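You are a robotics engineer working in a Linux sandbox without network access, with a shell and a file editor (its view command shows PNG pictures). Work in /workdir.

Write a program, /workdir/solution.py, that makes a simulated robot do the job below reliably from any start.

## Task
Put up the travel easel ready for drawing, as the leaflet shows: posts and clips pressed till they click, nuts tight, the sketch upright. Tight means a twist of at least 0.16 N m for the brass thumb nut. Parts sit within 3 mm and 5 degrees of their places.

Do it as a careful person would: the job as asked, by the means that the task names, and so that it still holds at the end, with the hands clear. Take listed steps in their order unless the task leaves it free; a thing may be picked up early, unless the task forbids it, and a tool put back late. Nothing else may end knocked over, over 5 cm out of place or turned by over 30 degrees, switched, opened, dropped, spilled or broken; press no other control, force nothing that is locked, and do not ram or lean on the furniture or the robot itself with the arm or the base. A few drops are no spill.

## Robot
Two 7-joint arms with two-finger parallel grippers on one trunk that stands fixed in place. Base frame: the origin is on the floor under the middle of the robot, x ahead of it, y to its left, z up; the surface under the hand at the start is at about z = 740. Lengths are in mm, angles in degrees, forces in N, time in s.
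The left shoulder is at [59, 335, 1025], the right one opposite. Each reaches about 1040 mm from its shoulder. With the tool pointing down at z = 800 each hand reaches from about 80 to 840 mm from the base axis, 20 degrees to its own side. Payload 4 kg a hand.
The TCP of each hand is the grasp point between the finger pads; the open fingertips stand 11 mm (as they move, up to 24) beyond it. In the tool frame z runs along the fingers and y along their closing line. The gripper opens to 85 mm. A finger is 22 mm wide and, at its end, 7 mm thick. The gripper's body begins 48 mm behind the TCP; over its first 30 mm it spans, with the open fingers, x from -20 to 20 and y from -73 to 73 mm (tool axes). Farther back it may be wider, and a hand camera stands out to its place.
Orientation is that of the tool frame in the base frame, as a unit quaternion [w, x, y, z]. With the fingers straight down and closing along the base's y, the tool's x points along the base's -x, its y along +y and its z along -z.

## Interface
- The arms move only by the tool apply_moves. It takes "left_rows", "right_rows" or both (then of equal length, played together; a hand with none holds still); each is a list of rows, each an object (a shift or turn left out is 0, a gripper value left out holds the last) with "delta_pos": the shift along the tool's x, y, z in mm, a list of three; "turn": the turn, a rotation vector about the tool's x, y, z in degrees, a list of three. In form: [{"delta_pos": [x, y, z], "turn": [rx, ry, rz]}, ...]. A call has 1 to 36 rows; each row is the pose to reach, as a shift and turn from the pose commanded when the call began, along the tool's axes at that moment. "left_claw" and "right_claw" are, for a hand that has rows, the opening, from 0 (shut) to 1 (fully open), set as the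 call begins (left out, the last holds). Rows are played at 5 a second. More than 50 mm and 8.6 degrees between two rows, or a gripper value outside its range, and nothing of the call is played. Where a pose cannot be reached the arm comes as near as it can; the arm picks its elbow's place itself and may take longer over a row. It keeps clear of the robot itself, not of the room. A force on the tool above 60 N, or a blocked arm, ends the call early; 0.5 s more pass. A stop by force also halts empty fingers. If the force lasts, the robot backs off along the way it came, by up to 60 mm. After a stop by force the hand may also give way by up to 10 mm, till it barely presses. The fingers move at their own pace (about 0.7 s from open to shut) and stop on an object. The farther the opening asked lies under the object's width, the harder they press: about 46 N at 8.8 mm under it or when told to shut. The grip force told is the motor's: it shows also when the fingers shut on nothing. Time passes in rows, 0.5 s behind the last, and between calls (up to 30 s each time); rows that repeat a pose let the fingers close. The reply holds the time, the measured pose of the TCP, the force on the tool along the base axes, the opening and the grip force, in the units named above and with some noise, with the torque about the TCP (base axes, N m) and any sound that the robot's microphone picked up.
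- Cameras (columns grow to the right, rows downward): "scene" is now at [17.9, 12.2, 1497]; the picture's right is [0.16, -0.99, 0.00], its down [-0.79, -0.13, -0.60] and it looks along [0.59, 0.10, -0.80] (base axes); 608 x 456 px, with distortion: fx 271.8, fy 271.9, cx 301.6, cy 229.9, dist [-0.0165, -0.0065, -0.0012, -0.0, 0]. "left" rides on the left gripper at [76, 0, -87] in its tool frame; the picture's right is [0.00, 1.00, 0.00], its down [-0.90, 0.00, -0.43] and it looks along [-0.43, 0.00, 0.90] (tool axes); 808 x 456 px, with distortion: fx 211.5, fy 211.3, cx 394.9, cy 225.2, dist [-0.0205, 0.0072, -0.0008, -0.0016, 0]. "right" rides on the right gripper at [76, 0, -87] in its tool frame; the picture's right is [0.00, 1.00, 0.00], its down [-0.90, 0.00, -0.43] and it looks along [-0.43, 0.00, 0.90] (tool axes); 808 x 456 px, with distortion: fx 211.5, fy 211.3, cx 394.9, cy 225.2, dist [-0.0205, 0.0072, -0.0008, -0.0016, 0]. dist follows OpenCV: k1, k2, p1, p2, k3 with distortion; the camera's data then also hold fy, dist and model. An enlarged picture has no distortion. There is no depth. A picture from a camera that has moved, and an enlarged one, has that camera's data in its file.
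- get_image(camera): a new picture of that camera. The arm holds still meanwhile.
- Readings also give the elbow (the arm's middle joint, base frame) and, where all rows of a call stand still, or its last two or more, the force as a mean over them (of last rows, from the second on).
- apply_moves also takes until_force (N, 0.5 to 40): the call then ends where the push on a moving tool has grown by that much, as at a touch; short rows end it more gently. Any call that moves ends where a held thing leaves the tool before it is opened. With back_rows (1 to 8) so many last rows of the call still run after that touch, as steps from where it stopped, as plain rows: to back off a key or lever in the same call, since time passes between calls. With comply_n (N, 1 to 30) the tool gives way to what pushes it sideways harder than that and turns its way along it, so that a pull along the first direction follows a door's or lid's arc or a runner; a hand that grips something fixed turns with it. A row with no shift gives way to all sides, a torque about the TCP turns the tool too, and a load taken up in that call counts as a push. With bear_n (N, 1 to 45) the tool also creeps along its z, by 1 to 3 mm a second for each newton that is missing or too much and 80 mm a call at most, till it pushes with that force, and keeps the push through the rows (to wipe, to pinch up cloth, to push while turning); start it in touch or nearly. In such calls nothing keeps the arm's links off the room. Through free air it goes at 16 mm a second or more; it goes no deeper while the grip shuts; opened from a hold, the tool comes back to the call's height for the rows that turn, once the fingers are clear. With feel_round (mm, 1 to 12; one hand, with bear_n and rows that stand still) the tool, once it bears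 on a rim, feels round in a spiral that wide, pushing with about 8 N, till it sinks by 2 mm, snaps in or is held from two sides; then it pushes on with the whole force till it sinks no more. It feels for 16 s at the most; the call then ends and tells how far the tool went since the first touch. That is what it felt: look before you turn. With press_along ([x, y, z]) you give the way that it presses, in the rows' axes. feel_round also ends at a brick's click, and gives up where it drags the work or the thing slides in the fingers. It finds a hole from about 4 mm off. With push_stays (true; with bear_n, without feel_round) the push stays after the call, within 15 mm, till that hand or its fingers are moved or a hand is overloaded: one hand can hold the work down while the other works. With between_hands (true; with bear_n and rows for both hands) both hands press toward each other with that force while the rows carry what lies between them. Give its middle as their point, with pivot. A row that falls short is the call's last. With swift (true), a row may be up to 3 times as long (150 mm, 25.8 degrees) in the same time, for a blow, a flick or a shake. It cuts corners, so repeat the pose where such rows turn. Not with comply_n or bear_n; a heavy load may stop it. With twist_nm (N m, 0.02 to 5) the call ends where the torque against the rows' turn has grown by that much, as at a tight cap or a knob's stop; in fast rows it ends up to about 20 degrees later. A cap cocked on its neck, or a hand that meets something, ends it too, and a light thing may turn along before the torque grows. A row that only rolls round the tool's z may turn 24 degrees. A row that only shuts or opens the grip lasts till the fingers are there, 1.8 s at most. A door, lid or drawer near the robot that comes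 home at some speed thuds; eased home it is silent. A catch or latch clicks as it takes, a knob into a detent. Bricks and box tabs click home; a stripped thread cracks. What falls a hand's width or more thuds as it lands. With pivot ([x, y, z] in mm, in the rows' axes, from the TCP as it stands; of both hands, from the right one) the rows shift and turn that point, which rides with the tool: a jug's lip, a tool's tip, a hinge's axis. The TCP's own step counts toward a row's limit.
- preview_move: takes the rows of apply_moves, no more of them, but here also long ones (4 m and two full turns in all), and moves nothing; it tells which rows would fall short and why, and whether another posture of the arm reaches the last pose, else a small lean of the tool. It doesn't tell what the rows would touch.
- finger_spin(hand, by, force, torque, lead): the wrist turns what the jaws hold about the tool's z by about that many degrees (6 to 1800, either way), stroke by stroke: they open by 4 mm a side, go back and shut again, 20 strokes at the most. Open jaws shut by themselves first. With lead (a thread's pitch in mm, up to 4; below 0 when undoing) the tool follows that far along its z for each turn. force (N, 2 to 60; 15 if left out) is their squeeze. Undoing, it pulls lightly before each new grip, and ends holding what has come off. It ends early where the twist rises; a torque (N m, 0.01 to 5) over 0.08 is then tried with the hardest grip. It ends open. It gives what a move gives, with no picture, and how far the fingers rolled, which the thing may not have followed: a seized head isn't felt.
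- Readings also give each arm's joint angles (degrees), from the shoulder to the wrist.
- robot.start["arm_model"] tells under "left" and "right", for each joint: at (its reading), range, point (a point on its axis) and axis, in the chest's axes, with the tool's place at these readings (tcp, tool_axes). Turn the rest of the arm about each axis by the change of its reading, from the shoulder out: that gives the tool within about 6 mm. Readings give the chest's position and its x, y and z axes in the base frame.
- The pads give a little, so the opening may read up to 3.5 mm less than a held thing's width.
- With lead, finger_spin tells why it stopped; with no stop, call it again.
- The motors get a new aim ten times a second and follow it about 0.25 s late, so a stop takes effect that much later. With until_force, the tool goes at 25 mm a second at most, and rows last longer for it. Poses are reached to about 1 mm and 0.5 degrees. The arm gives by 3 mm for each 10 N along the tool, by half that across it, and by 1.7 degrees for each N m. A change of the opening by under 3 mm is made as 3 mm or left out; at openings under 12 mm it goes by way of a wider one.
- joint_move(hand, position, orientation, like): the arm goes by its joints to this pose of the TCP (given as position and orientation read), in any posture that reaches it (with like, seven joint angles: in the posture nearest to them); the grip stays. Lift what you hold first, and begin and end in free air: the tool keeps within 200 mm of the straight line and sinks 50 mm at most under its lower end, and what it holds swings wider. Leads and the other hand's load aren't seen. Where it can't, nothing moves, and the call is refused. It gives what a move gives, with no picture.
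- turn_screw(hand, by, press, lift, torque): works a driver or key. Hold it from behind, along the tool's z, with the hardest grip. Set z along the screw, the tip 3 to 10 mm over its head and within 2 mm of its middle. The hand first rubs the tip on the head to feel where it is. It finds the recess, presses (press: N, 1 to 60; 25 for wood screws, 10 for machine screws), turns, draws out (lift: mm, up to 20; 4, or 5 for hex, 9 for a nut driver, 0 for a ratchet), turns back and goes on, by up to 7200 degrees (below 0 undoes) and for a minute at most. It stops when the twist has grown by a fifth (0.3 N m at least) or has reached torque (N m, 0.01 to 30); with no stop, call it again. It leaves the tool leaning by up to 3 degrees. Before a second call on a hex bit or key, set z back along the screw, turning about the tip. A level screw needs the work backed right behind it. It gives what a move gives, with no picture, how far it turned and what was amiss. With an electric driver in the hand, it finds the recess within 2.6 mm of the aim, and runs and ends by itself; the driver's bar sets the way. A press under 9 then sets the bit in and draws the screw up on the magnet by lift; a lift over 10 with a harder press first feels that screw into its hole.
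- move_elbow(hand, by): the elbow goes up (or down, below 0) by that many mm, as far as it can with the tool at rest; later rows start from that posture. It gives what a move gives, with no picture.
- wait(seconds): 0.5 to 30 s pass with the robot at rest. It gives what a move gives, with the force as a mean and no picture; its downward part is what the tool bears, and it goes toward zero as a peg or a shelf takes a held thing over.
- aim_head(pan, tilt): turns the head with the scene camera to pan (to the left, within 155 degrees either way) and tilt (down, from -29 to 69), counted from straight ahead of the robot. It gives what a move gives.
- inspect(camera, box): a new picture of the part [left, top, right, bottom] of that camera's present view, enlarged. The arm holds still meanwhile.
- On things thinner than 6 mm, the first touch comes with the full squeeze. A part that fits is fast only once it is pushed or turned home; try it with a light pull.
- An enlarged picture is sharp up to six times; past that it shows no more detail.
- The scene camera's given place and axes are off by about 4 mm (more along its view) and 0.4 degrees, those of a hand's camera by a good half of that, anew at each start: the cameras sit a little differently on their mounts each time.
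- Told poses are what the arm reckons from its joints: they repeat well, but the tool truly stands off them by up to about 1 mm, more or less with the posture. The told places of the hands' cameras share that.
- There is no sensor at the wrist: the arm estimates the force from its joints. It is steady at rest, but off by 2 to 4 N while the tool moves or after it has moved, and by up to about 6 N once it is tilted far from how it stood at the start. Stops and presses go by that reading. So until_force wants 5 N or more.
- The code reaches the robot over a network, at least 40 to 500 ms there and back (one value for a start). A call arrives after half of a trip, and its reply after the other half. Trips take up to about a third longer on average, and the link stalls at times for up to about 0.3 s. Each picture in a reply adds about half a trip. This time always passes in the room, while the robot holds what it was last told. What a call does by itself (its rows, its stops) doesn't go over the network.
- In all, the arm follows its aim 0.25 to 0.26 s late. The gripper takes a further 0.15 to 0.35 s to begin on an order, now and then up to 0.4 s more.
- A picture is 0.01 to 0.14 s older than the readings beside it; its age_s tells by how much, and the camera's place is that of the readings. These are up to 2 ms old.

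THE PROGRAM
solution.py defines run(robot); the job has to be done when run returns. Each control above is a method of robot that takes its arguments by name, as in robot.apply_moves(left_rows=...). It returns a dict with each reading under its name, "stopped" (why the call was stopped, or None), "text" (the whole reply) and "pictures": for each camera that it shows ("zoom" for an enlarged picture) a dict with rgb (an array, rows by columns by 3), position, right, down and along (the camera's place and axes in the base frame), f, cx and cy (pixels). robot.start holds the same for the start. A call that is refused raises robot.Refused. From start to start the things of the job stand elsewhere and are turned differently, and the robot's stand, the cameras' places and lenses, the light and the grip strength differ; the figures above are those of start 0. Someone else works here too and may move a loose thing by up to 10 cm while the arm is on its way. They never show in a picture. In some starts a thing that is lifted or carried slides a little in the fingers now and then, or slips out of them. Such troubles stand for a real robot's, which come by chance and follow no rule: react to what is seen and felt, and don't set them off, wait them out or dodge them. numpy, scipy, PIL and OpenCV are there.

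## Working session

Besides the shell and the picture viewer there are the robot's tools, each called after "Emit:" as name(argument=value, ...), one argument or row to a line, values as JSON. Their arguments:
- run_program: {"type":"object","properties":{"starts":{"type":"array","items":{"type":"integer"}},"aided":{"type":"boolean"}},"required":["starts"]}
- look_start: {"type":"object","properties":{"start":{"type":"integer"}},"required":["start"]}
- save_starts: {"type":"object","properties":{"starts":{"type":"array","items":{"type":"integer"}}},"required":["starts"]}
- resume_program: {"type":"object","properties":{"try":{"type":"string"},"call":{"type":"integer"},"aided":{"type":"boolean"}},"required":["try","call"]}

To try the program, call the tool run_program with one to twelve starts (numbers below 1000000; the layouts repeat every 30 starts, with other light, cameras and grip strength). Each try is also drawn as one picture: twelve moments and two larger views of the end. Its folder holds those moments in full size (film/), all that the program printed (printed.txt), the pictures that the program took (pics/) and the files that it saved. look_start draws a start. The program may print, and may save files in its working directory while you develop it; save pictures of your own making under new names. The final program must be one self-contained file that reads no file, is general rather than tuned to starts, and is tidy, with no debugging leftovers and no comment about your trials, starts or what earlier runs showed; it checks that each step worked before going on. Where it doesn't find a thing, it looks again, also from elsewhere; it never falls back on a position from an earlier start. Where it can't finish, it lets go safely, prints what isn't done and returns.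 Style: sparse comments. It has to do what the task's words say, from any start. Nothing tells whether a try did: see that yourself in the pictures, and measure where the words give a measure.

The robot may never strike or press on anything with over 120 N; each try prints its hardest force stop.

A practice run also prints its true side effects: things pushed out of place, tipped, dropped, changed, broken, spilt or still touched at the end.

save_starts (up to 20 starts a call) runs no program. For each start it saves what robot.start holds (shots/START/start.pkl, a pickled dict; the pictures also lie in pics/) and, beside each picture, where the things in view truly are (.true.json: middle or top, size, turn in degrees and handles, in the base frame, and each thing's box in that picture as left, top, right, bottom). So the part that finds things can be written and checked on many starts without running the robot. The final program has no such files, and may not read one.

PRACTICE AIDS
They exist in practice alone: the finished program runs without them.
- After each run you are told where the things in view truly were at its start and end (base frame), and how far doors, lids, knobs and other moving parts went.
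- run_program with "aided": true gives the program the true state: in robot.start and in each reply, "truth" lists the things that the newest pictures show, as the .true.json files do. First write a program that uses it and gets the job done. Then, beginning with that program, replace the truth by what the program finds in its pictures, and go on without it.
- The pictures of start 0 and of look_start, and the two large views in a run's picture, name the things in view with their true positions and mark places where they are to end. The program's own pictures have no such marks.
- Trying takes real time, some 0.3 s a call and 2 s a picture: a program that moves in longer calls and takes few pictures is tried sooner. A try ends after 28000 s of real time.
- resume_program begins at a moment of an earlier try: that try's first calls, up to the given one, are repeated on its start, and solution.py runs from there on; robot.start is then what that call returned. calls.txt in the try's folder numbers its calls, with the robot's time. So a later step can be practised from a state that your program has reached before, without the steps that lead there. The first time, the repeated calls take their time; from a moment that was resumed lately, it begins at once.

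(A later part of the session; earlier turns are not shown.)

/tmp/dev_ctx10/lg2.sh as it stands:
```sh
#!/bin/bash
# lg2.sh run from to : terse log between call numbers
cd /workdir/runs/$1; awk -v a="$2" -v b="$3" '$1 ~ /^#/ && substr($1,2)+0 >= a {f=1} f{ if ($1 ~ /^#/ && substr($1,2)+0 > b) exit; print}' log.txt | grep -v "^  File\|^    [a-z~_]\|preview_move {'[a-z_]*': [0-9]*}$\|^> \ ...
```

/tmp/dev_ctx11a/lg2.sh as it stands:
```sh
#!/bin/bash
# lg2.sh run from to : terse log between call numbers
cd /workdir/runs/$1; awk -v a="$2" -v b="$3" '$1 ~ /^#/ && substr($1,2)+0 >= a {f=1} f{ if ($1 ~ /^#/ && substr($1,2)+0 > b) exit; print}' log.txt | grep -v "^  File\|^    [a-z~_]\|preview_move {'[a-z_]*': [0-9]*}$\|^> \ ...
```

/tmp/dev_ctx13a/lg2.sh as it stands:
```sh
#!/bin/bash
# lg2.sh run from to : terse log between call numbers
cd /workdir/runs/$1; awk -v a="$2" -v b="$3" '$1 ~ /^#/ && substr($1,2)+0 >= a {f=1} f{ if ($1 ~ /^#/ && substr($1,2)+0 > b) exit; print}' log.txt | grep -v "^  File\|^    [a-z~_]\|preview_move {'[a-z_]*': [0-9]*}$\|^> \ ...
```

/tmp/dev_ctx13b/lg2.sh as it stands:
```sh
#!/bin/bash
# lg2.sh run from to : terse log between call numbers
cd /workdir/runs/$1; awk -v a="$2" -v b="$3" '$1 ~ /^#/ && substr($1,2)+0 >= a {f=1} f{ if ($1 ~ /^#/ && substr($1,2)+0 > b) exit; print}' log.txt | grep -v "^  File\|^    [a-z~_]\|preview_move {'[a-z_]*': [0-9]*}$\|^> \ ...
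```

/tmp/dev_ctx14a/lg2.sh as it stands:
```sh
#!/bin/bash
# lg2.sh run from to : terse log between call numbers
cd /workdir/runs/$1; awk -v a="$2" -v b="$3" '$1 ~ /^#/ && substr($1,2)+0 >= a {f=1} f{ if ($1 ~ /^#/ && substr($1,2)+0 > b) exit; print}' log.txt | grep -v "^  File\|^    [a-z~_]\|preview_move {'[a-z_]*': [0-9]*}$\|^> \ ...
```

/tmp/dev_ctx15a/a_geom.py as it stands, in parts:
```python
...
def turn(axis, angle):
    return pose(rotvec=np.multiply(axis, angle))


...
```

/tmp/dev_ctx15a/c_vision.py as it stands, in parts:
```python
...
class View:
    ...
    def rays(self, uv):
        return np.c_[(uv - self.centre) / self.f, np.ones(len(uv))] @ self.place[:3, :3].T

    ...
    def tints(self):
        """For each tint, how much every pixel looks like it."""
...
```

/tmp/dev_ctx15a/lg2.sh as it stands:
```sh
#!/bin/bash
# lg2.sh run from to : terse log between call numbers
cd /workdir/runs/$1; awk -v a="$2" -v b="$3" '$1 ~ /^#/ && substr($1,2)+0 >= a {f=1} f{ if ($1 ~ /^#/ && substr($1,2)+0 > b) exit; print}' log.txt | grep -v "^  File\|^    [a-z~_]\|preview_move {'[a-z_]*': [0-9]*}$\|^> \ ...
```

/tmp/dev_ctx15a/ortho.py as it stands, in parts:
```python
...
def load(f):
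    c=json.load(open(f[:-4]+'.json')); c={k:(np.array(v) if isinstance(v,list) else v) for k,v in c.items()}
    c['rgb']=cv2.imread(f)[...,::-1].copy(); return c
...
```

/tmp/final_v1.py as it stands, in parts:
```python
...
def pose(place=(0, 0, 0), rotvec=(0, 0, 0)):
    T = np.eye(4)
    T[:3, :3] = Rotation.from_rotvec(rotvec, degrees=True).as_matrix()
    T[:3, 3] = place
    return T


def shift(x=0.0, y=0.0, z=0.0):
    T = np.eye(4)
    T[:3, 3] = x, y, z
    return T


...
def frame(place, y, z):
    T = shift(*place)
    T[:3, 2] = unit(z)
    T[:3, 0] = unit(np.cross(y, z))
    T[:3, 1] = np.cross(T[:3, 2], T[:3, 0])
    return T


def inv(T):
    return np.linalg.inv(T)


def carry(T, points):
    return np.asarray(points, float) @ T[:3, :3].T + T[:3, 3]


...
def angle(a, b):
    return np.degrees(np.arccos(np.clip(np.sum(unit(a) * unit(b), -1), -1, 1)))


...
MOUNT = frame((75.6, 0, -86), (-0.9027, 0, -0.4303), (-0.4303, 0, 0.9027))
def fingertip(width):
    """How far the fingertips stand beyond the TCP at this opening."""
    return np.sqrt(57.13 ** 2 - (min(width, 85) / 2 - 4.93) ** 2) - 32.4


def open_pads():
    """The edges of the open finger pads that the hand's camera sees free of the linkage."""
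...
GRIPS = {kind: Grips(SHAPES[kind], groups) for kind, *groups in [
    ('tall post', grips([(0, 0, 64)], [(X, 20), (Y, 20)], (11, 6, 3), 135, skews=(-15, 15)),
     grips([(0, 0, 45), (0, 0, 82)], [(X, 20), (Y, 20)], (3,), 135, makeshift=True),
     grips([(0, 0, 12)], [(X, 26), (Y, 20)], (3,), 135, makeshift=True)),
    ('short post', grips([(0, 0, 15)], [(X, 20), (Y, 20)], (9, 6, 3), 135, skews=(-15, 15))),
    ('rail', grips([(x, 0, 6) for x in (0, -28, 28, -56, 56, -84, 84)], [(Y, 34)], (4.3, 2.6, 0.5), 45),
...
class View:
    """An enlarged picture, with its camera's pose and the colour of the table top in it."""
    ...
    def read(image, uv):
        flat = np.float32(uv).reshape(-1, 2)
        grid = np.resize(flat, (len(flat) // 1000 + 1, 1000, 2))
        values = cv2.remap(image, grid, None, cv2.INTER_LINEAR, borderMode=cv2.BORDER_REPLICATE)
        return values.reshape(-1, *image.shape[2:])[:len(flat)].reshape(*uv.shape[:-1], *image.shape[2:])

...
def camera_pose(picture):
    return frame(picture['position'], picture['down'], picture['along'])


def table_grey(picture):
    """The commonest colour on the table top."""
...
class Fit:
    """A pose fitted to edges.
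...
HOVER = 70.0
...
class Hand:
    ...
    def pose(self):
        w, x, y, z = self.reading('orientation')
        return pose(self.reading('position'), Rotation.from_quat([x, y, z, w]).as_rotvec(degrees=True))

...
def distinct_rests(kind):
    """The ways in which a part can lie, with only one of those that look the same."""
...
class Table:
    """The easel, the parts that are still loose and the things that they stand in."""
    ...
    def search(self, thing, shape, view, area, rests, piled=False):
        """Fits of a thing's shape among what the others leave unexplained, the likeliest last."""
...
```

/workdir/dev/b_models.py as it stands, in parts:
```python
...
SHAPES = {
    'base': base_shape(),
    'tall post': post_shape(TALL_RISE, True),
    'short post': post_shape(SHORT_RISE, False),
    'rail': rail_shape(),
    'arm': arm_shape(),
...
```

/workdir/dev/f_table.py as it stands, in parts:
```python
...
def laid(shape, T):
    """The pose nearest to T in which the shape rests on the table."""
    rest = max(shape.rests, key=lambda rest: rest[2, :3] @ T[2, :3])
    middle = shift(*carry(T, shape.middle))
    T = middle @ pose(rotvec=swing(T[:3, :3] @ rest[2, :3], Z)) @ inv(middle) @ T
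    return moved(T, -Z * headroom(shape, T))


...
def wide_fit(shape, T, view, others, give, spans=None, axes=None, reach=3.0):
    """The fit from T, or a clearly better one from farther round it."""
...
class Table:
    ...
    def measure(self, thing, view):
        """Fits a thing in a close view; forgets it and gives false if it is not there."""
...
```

View /tmp/a.png

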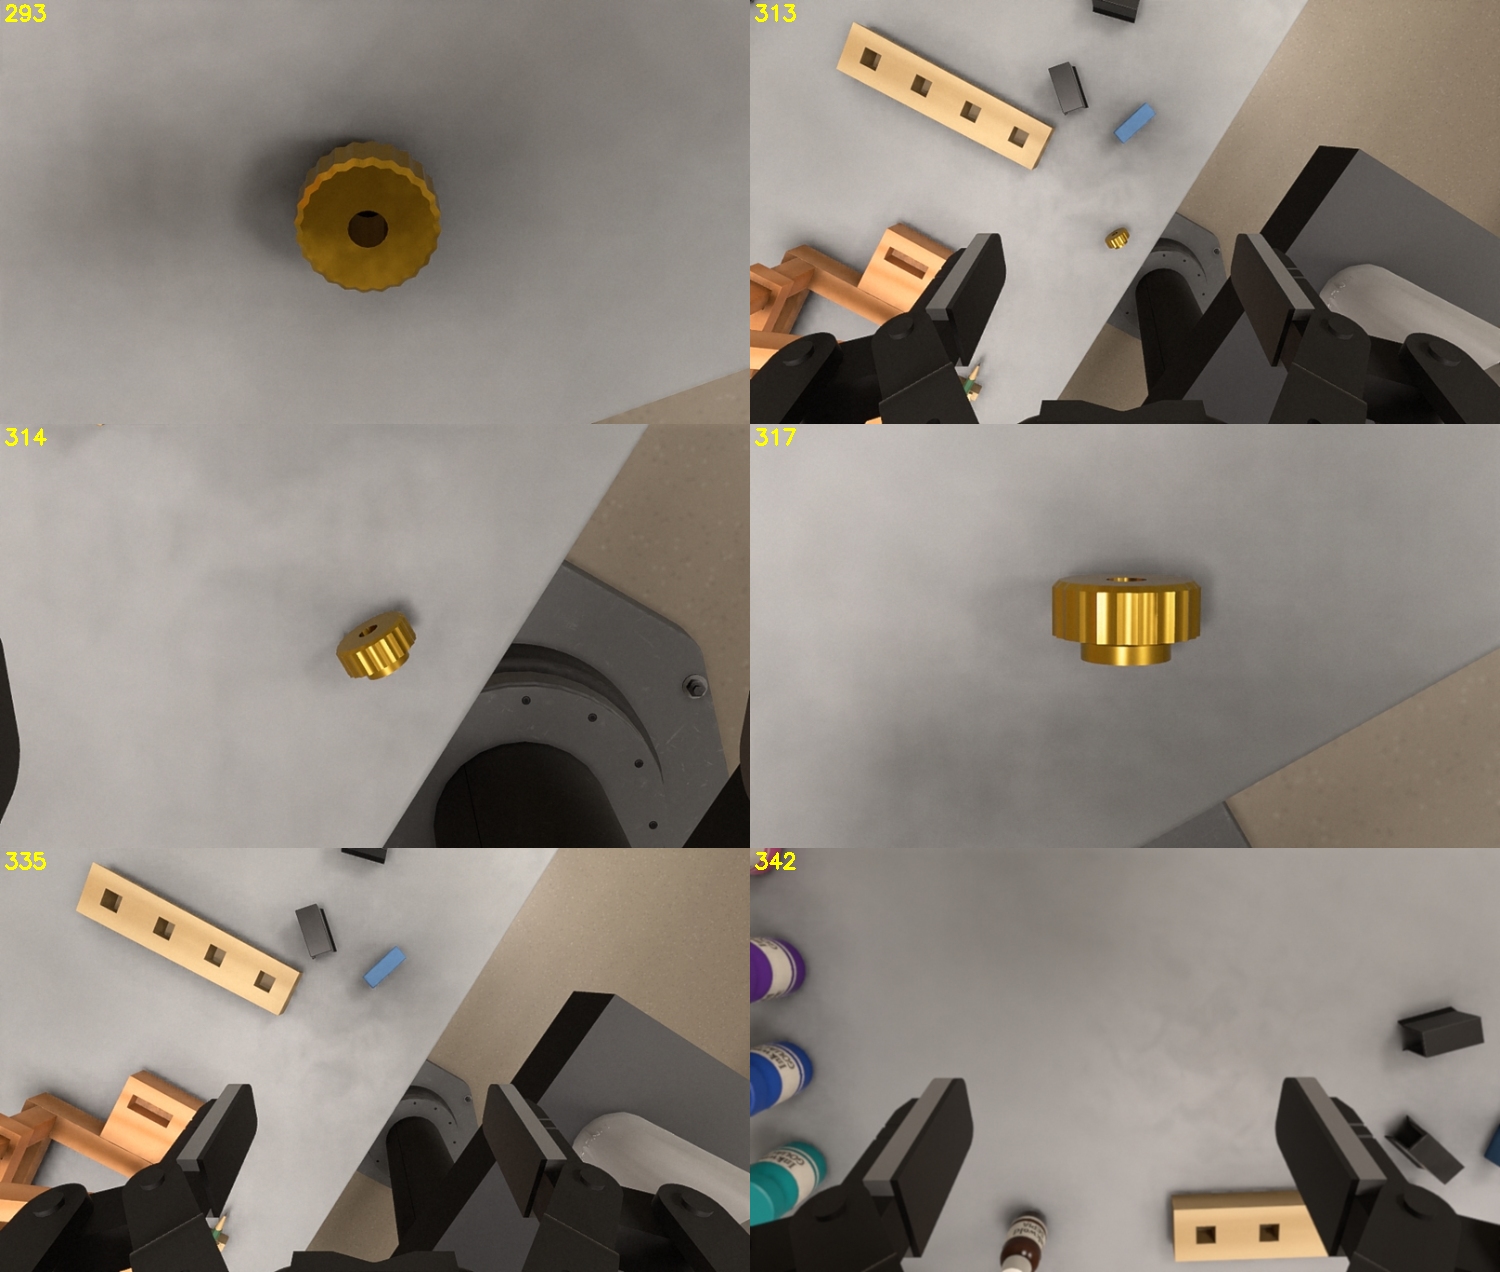

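```bash
cd /workdir/runs/039_start231; cat > /tmp/t_n.py <<'EOF'
import glob, json, cv2, numpy as np, sys
exec(open('/tmp/final_v1.py').read())
calls=[l.split() for l in open('calls.txt')]
ins=[int(c[0]) for c in calls if c[-1]=='inspect']
z=sorted(glob.glob('pics/*_zoom.png'),key=lambda f:int(f.split('/')[1].split('_')[0])); m=dict(zip(ins,z))
def pic(f):
    j=json.load(open(f[:-3]+'json')); j['rgb']=cv2.imread(f)[...,::-1].copy(); return j
grey=table_grey(pic(glob.glob('pics/000_right.png')[0]))
p=pic(m[2]); pads=open_pads(); v=View(p,MOUNT,grey); T=np.eye(4)
for reach in (7,1.5):
    fit=Fit(pads,T,v,give=(4,4,4,.25,.25,.25),axes=MOUNT,reach=reach); T=fit.pose
mount=inv(T)@MOUNT; print('calibration support',fit.support)
told=frame((76,0,-87),(-0.9027,0,-0.4303),(-0.4303,0,0.9027))
r0=pic('pics/000_right.png'); 
for n in (293,317):
    p=pic(m[n]); tool=camera_pose(p)@inv(told); v=View(p,tool@mount,grey)
    tb=Table(); nut=next(t for t in tb.things if t.kind=='nut'); nut.upset=True
    g=tool@shift(z=HOVER); area=np.add.outer(g[:2,3],(-50,50))
    fits=tb.search(nut,nut.shape,v,area,distinct_rests('nut')); f=fits[-1]
    c=carry(f.pose,(0,0,8)); tip=carry(g,(0,0,fingertip(23.6)))
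    print(n,'nut',c.round(1),'axis',f.pose[:3,2].round(2),'support',round(f.support,2),'| tool z',g[:3,2].round(2),'tilt',angle(g[:3,2],-Z).round(),
          '| nut centre in tool (x,y), bite',carry(inv(g),c)[:2].round(1),((tip-c)@g[:3,2]).round(1),'| tool z to nut axis',angle(g[:3,2],f.pose[:3,2]).round())
G=GRIPS['nut']; print(len(G.poses))
EOF
python /tmp/t_n.py; cd /workdir/dev; grep -n "nut slipped\|left the tool" ../runs/035_start200/log.txt ../runs/037_start209/log.txt | cut -c1-230
```

```text
calibration support 0.9853695797359593
293 nut [ 346.8 -187.8  748. ] axis [-0.  0.  1.] support 0.94 | tool z [ 0.01  0.01 -1.  ] tilt 1.0 | nut centre in tool (x,y), bite [0.9 1.4] 6.7 | tool z to nut axis 179.0
../runs/035_start200/log.txt:467:   #232 apply_moves {'left_rows': 11} t620 p[392.0,14.6,912.5] F[-2.8,2.5,-0.2] w0.0 g33.3 j[33,28,-19,98,15,55,-96] STOP stopped in row 4 (left hand): the held thing left the tool; the commanded p
../runs/035_start200/log.txt:468:! insert: the nut slipped out
../runs/035_start200/log.txt:469:! attempt: the nut slipped out
../runs/037_start209/log.txt:277:   #153 apply_moves {'left_rows': 19} t301 p[511.4,174.4,910.3] F[1.2,0.3,-1.5] w0.0 g39.4 j[13,31,-10,92,6,58,-1] STOP stopped in row 7 (left hand): the held thing left the tool; the commanded pos
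../runs/037_start209/log.txt:468:   #250 apply_moves {'right_rows': 5} t478 p[515.7,-490.5,802.6] F[-0.3,2.8,0.2] w0.0 g35.8 j[-3,42,25,99,-23,44,-96] STOP stopped in row 5 (right hand): the held thing left the tool; the commanded
../runs/037_start209/log.txt:469:! take: the nut slipped out
../runs/037_start209/log.txt:471:! attempt: the nut slipped outTraceback (most recent call last):
  File "/tmp/t_n.py", line 19, in <module>
    fits=tb.search(nut,nut.shape,v,area,distinct_rests('nut')); f=fits[-1]
                                                                  ~~~~^^^^
IndexError: list index out of range
```

```bash
cd /workdir/runs/039_start231; cat > /tmp/t_n2.py <<'EOF'
src=open('/tmp/t_n.py').read().split("for n in (293,317):")[0]; exec(src)
sh=SHAPES['nut']; print([r[2,:3].round(2) for r in distinct_rests('nut')])
for n in (314,317):
    p=pic(m[n]); tool=camera_pose(p)@inv(told); v=View(p,tool@mount,grey); g=tool@shift(z=HOVER)
    b=v.tints['brass']; ys,xs=np.nonzero(cv2.blur(b,(15,15))>0.6); uv=np.array([[xs.mean(),ys.mean()]]); ray=v.rays(uv)[0]
    c=v.place[:3,3]+ray*(751.8-v.place[2,3])/ray[2]
    fits=[]
    for yaw in range(0,360,15):
        T=shift(*c)@turn(Z,yaw)@turn(Y,90)@shift(z=-7)
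        fits.append(wide_fit(sh,T,v,[],(5,5,.3,.3,.3,8),None))
    f=max(fits,key=lambda f:f.score); c=carry(f.pose,(0,0,8)); tip=carry(g,(0,0,fingertip(23.6)))
    print(n,'nut',c.round(1),'axis',f.pose[:3,2].round(2),'support',round(f.support,2),round(f.tint,2),'| tool z',g[:3,2].round(2),'tilt',angle(g[:3,2],-Z).round(),
          '| nut centre in tool (x,y), bite',carry(inv(g),c)[:2].round(1),((tip-c)@g[:3,2]).round(1),'| tool z to nut axis',angle(g[:3,2],f.pose[:3,2]).round(), 'tool y to nut axis',angle(g[:3,1],f.pose[:3,2]).round())
    tb=Table(); nut=next(t for t in tb.things if t.kind=='nut'); nut.upset=True; nut.pose=laid(sh,f.pose)
    tb.easel.pose=shift(512,34,740)@turn(Z,-91)
    print('measure',tb.measure(nut,v),None if nut.pose is None else (carry(nut.pose,(0,0,8)).round(1),nut.pose[:3,2].round(2)))
EOF
python /tmp/t_n2.py; cd /workdir/dev; ./lg2.sh 035_start200 220 233 200
```

```text
calibration support 0.9853695797359593
[array([0., 0., 1.]), array([1., 0., 0.]), array([ 0.,  0., -1.])]
314 nut [ 325.1 -265.3  751.8] axis [ 1.   -0.04  0.  ] support 0.51 0.75 | tool z [ 0.13 -0.22 -0.97] tilt 15.0 | nut centre in tool (x,y), bite [-112.3    2.6] -89.6 | tool z to nut axis 82.0 tool y to nut axis 147.0
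measure True (array([ 326.2, -265.5,  751.7]), array([ 0.87, -0.5 ,  0.  ]))
317 nut [ 326.1 -266.   751.8] axis [ 0.87 -0.5  -0.  ] support 0.59 0.85 | tool z [ 0.23 -0.12 -0.97] tilt 15.0 | nut centre in tool (x,y), bite [3.4 2.1] 3.1 | tool z to nut axis 75.0 tool y to nut axis 90.0
measure True (array([ 326. , -266. ,  751.7]), array([ 0.87, -0.5 ,  0.  ]))
#221 {R21, claw: 1.0} p[472.0,-410.6,1006.0] F[0.1,1.3,-1.7] w85.2 g0.0
#222 {R8, claw: 1.0} p[399.9,-569.4,1031.2] F[0.1,2.3,-0.5] w85.2 g0.1
#223 joint_move {hand: right, position: [400.0, -570.0, 1030.0], orientation: [-0.0, 1.0, -0.08, -0.0], like: [-35, 20, 0, 88, 0, 72, 26]} p[400.5,-570.2,1030.1] F[-1.5,-0.7,-1.0] w85.2 g0.0
#225 {L20, claw: 1.0} p[368.1,21.9,837.8] F[0.0,1.7,-0.5] w85.2 g0.0
#227 {L5, claw: 0.4} p[367.2,21.9,799.0] F[-1.4,-0.4,1.7] w34.0 g0.0
#228 {L13, until_force: 9} p[367.4,22.0,767.0] F[-0.4,1.5,3.2] w34.0 g0.1
feel left 0.2
#229 {L1, claw: 0.0} p[367.4,22.0,767.1] F[-0.4,1.5,3.5] w23.6 g41.1
#230 {L5} p[367.2,22.4,802.0] F[0.2,0.5,-0.3] w23.6 g40.6
fits 0.88/0.91 0.90/0.91 0.31/0.72 0.39/0.39 0.89/0.91 0.28/0.71
took True [-0.1  0.1 27.1] r[127.2 127.3  -0.2]
#232 {L11} p[392.0,14.6,912.5] F[-2.8,2.5,-0.2] w0.0 g33.3 STOP  4 (left hand): the held thing left the tool;  | stopped in row 4 (left hand): the held thing left the tool; 
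! insert: the nut slipped out
! attempt: the nut slipped out
> attempt the right nut 
> find_lost 
> survey 
> send_home left
```

```bash
cd /workdir/runs; python - <<'EOF'
import glob, cv2, numpy as np
ims=[]
for n in range(227,237):
    f=sorted(glob.glob(f'039_start{n}/film/11_*.png'))[0]; im=cv2.imread(f)
    hsv=cv2.cvtColor(im,cv2.COLOR_BGR2HSV); m=((hsv[...,0]>6)&(hsv[...,0]<16)&(hsv[...,1]>120)&(hsv[...,2]>170)).astype('f4')
    m=cv2.blur(m,(81,81)); y,x=np.unravel_index(m.argmax(),m.shape); h=int(im.shape[0]*0.2)
    y0=max(y-int(1.25*h),0); x0=max(x-h,0)
    c=cv2.resize(im[y0:y0+2*h,x0:x0+2*h],(380,380),interpolation=cv2.INTER_CUBIC); cv2.putText(c,str(n),(4,20),0,0.7,(0,255,255),2); ims.append(c)
ims+= [np.zeros_like(ims[0])]*2
cv2.imwrite('/tmp/a.png',np.vstack([np.hstack(ims[k:k+4]) for k in (0,4,8)]))
EOF
cmp /workdir/solution.py 039_start236/solution.py && cmp /workdir/solution.py 038_start217/solution.py && echo "same file as tried"; grep -n -i "start [0-9]\|trial\|earlier\|debug\|pickle\|open(" /workdir/solution.py; grep -l "slipped out" 039_start*/printed.txt 038_start*/printed.txt
```

```text
same file as tried
039_start229/printed.txt
039_start231/printed.txt
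039_start232/printed.txt
039_start235/printed.txt
038_start218/printed.txt
038_start219/printed.txt
038_start220/printed.txt
038_start225/printed.txt
```

View /tmp/a.png

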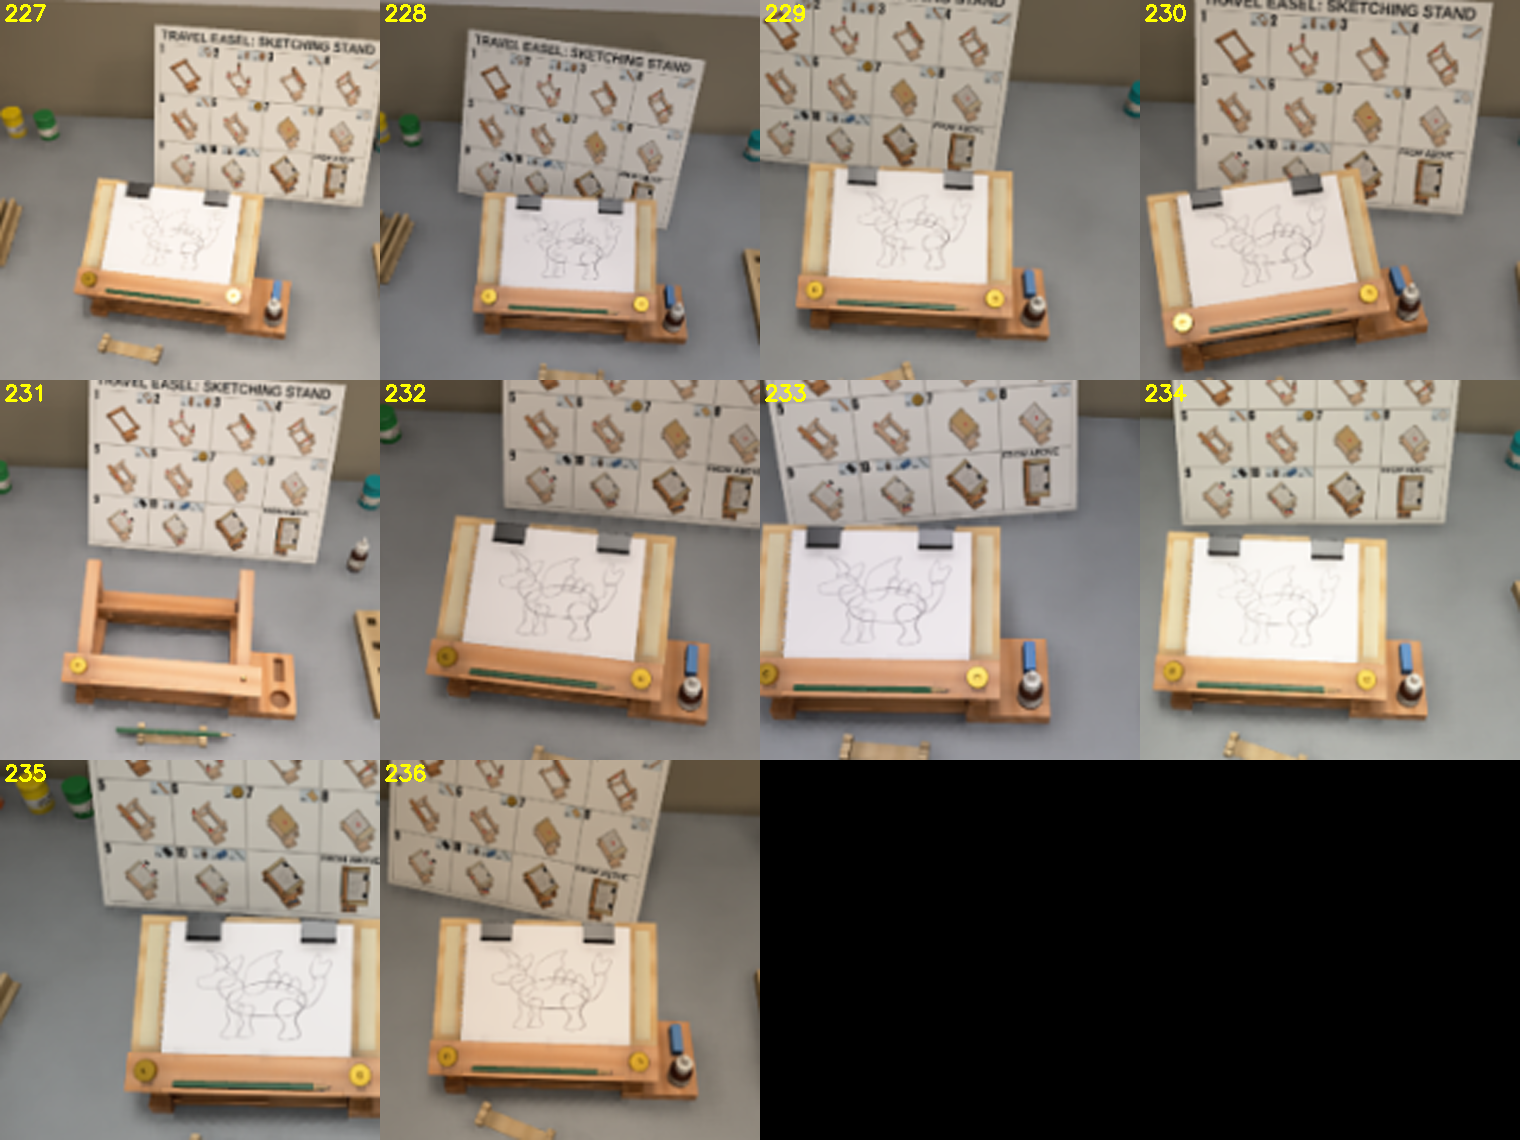

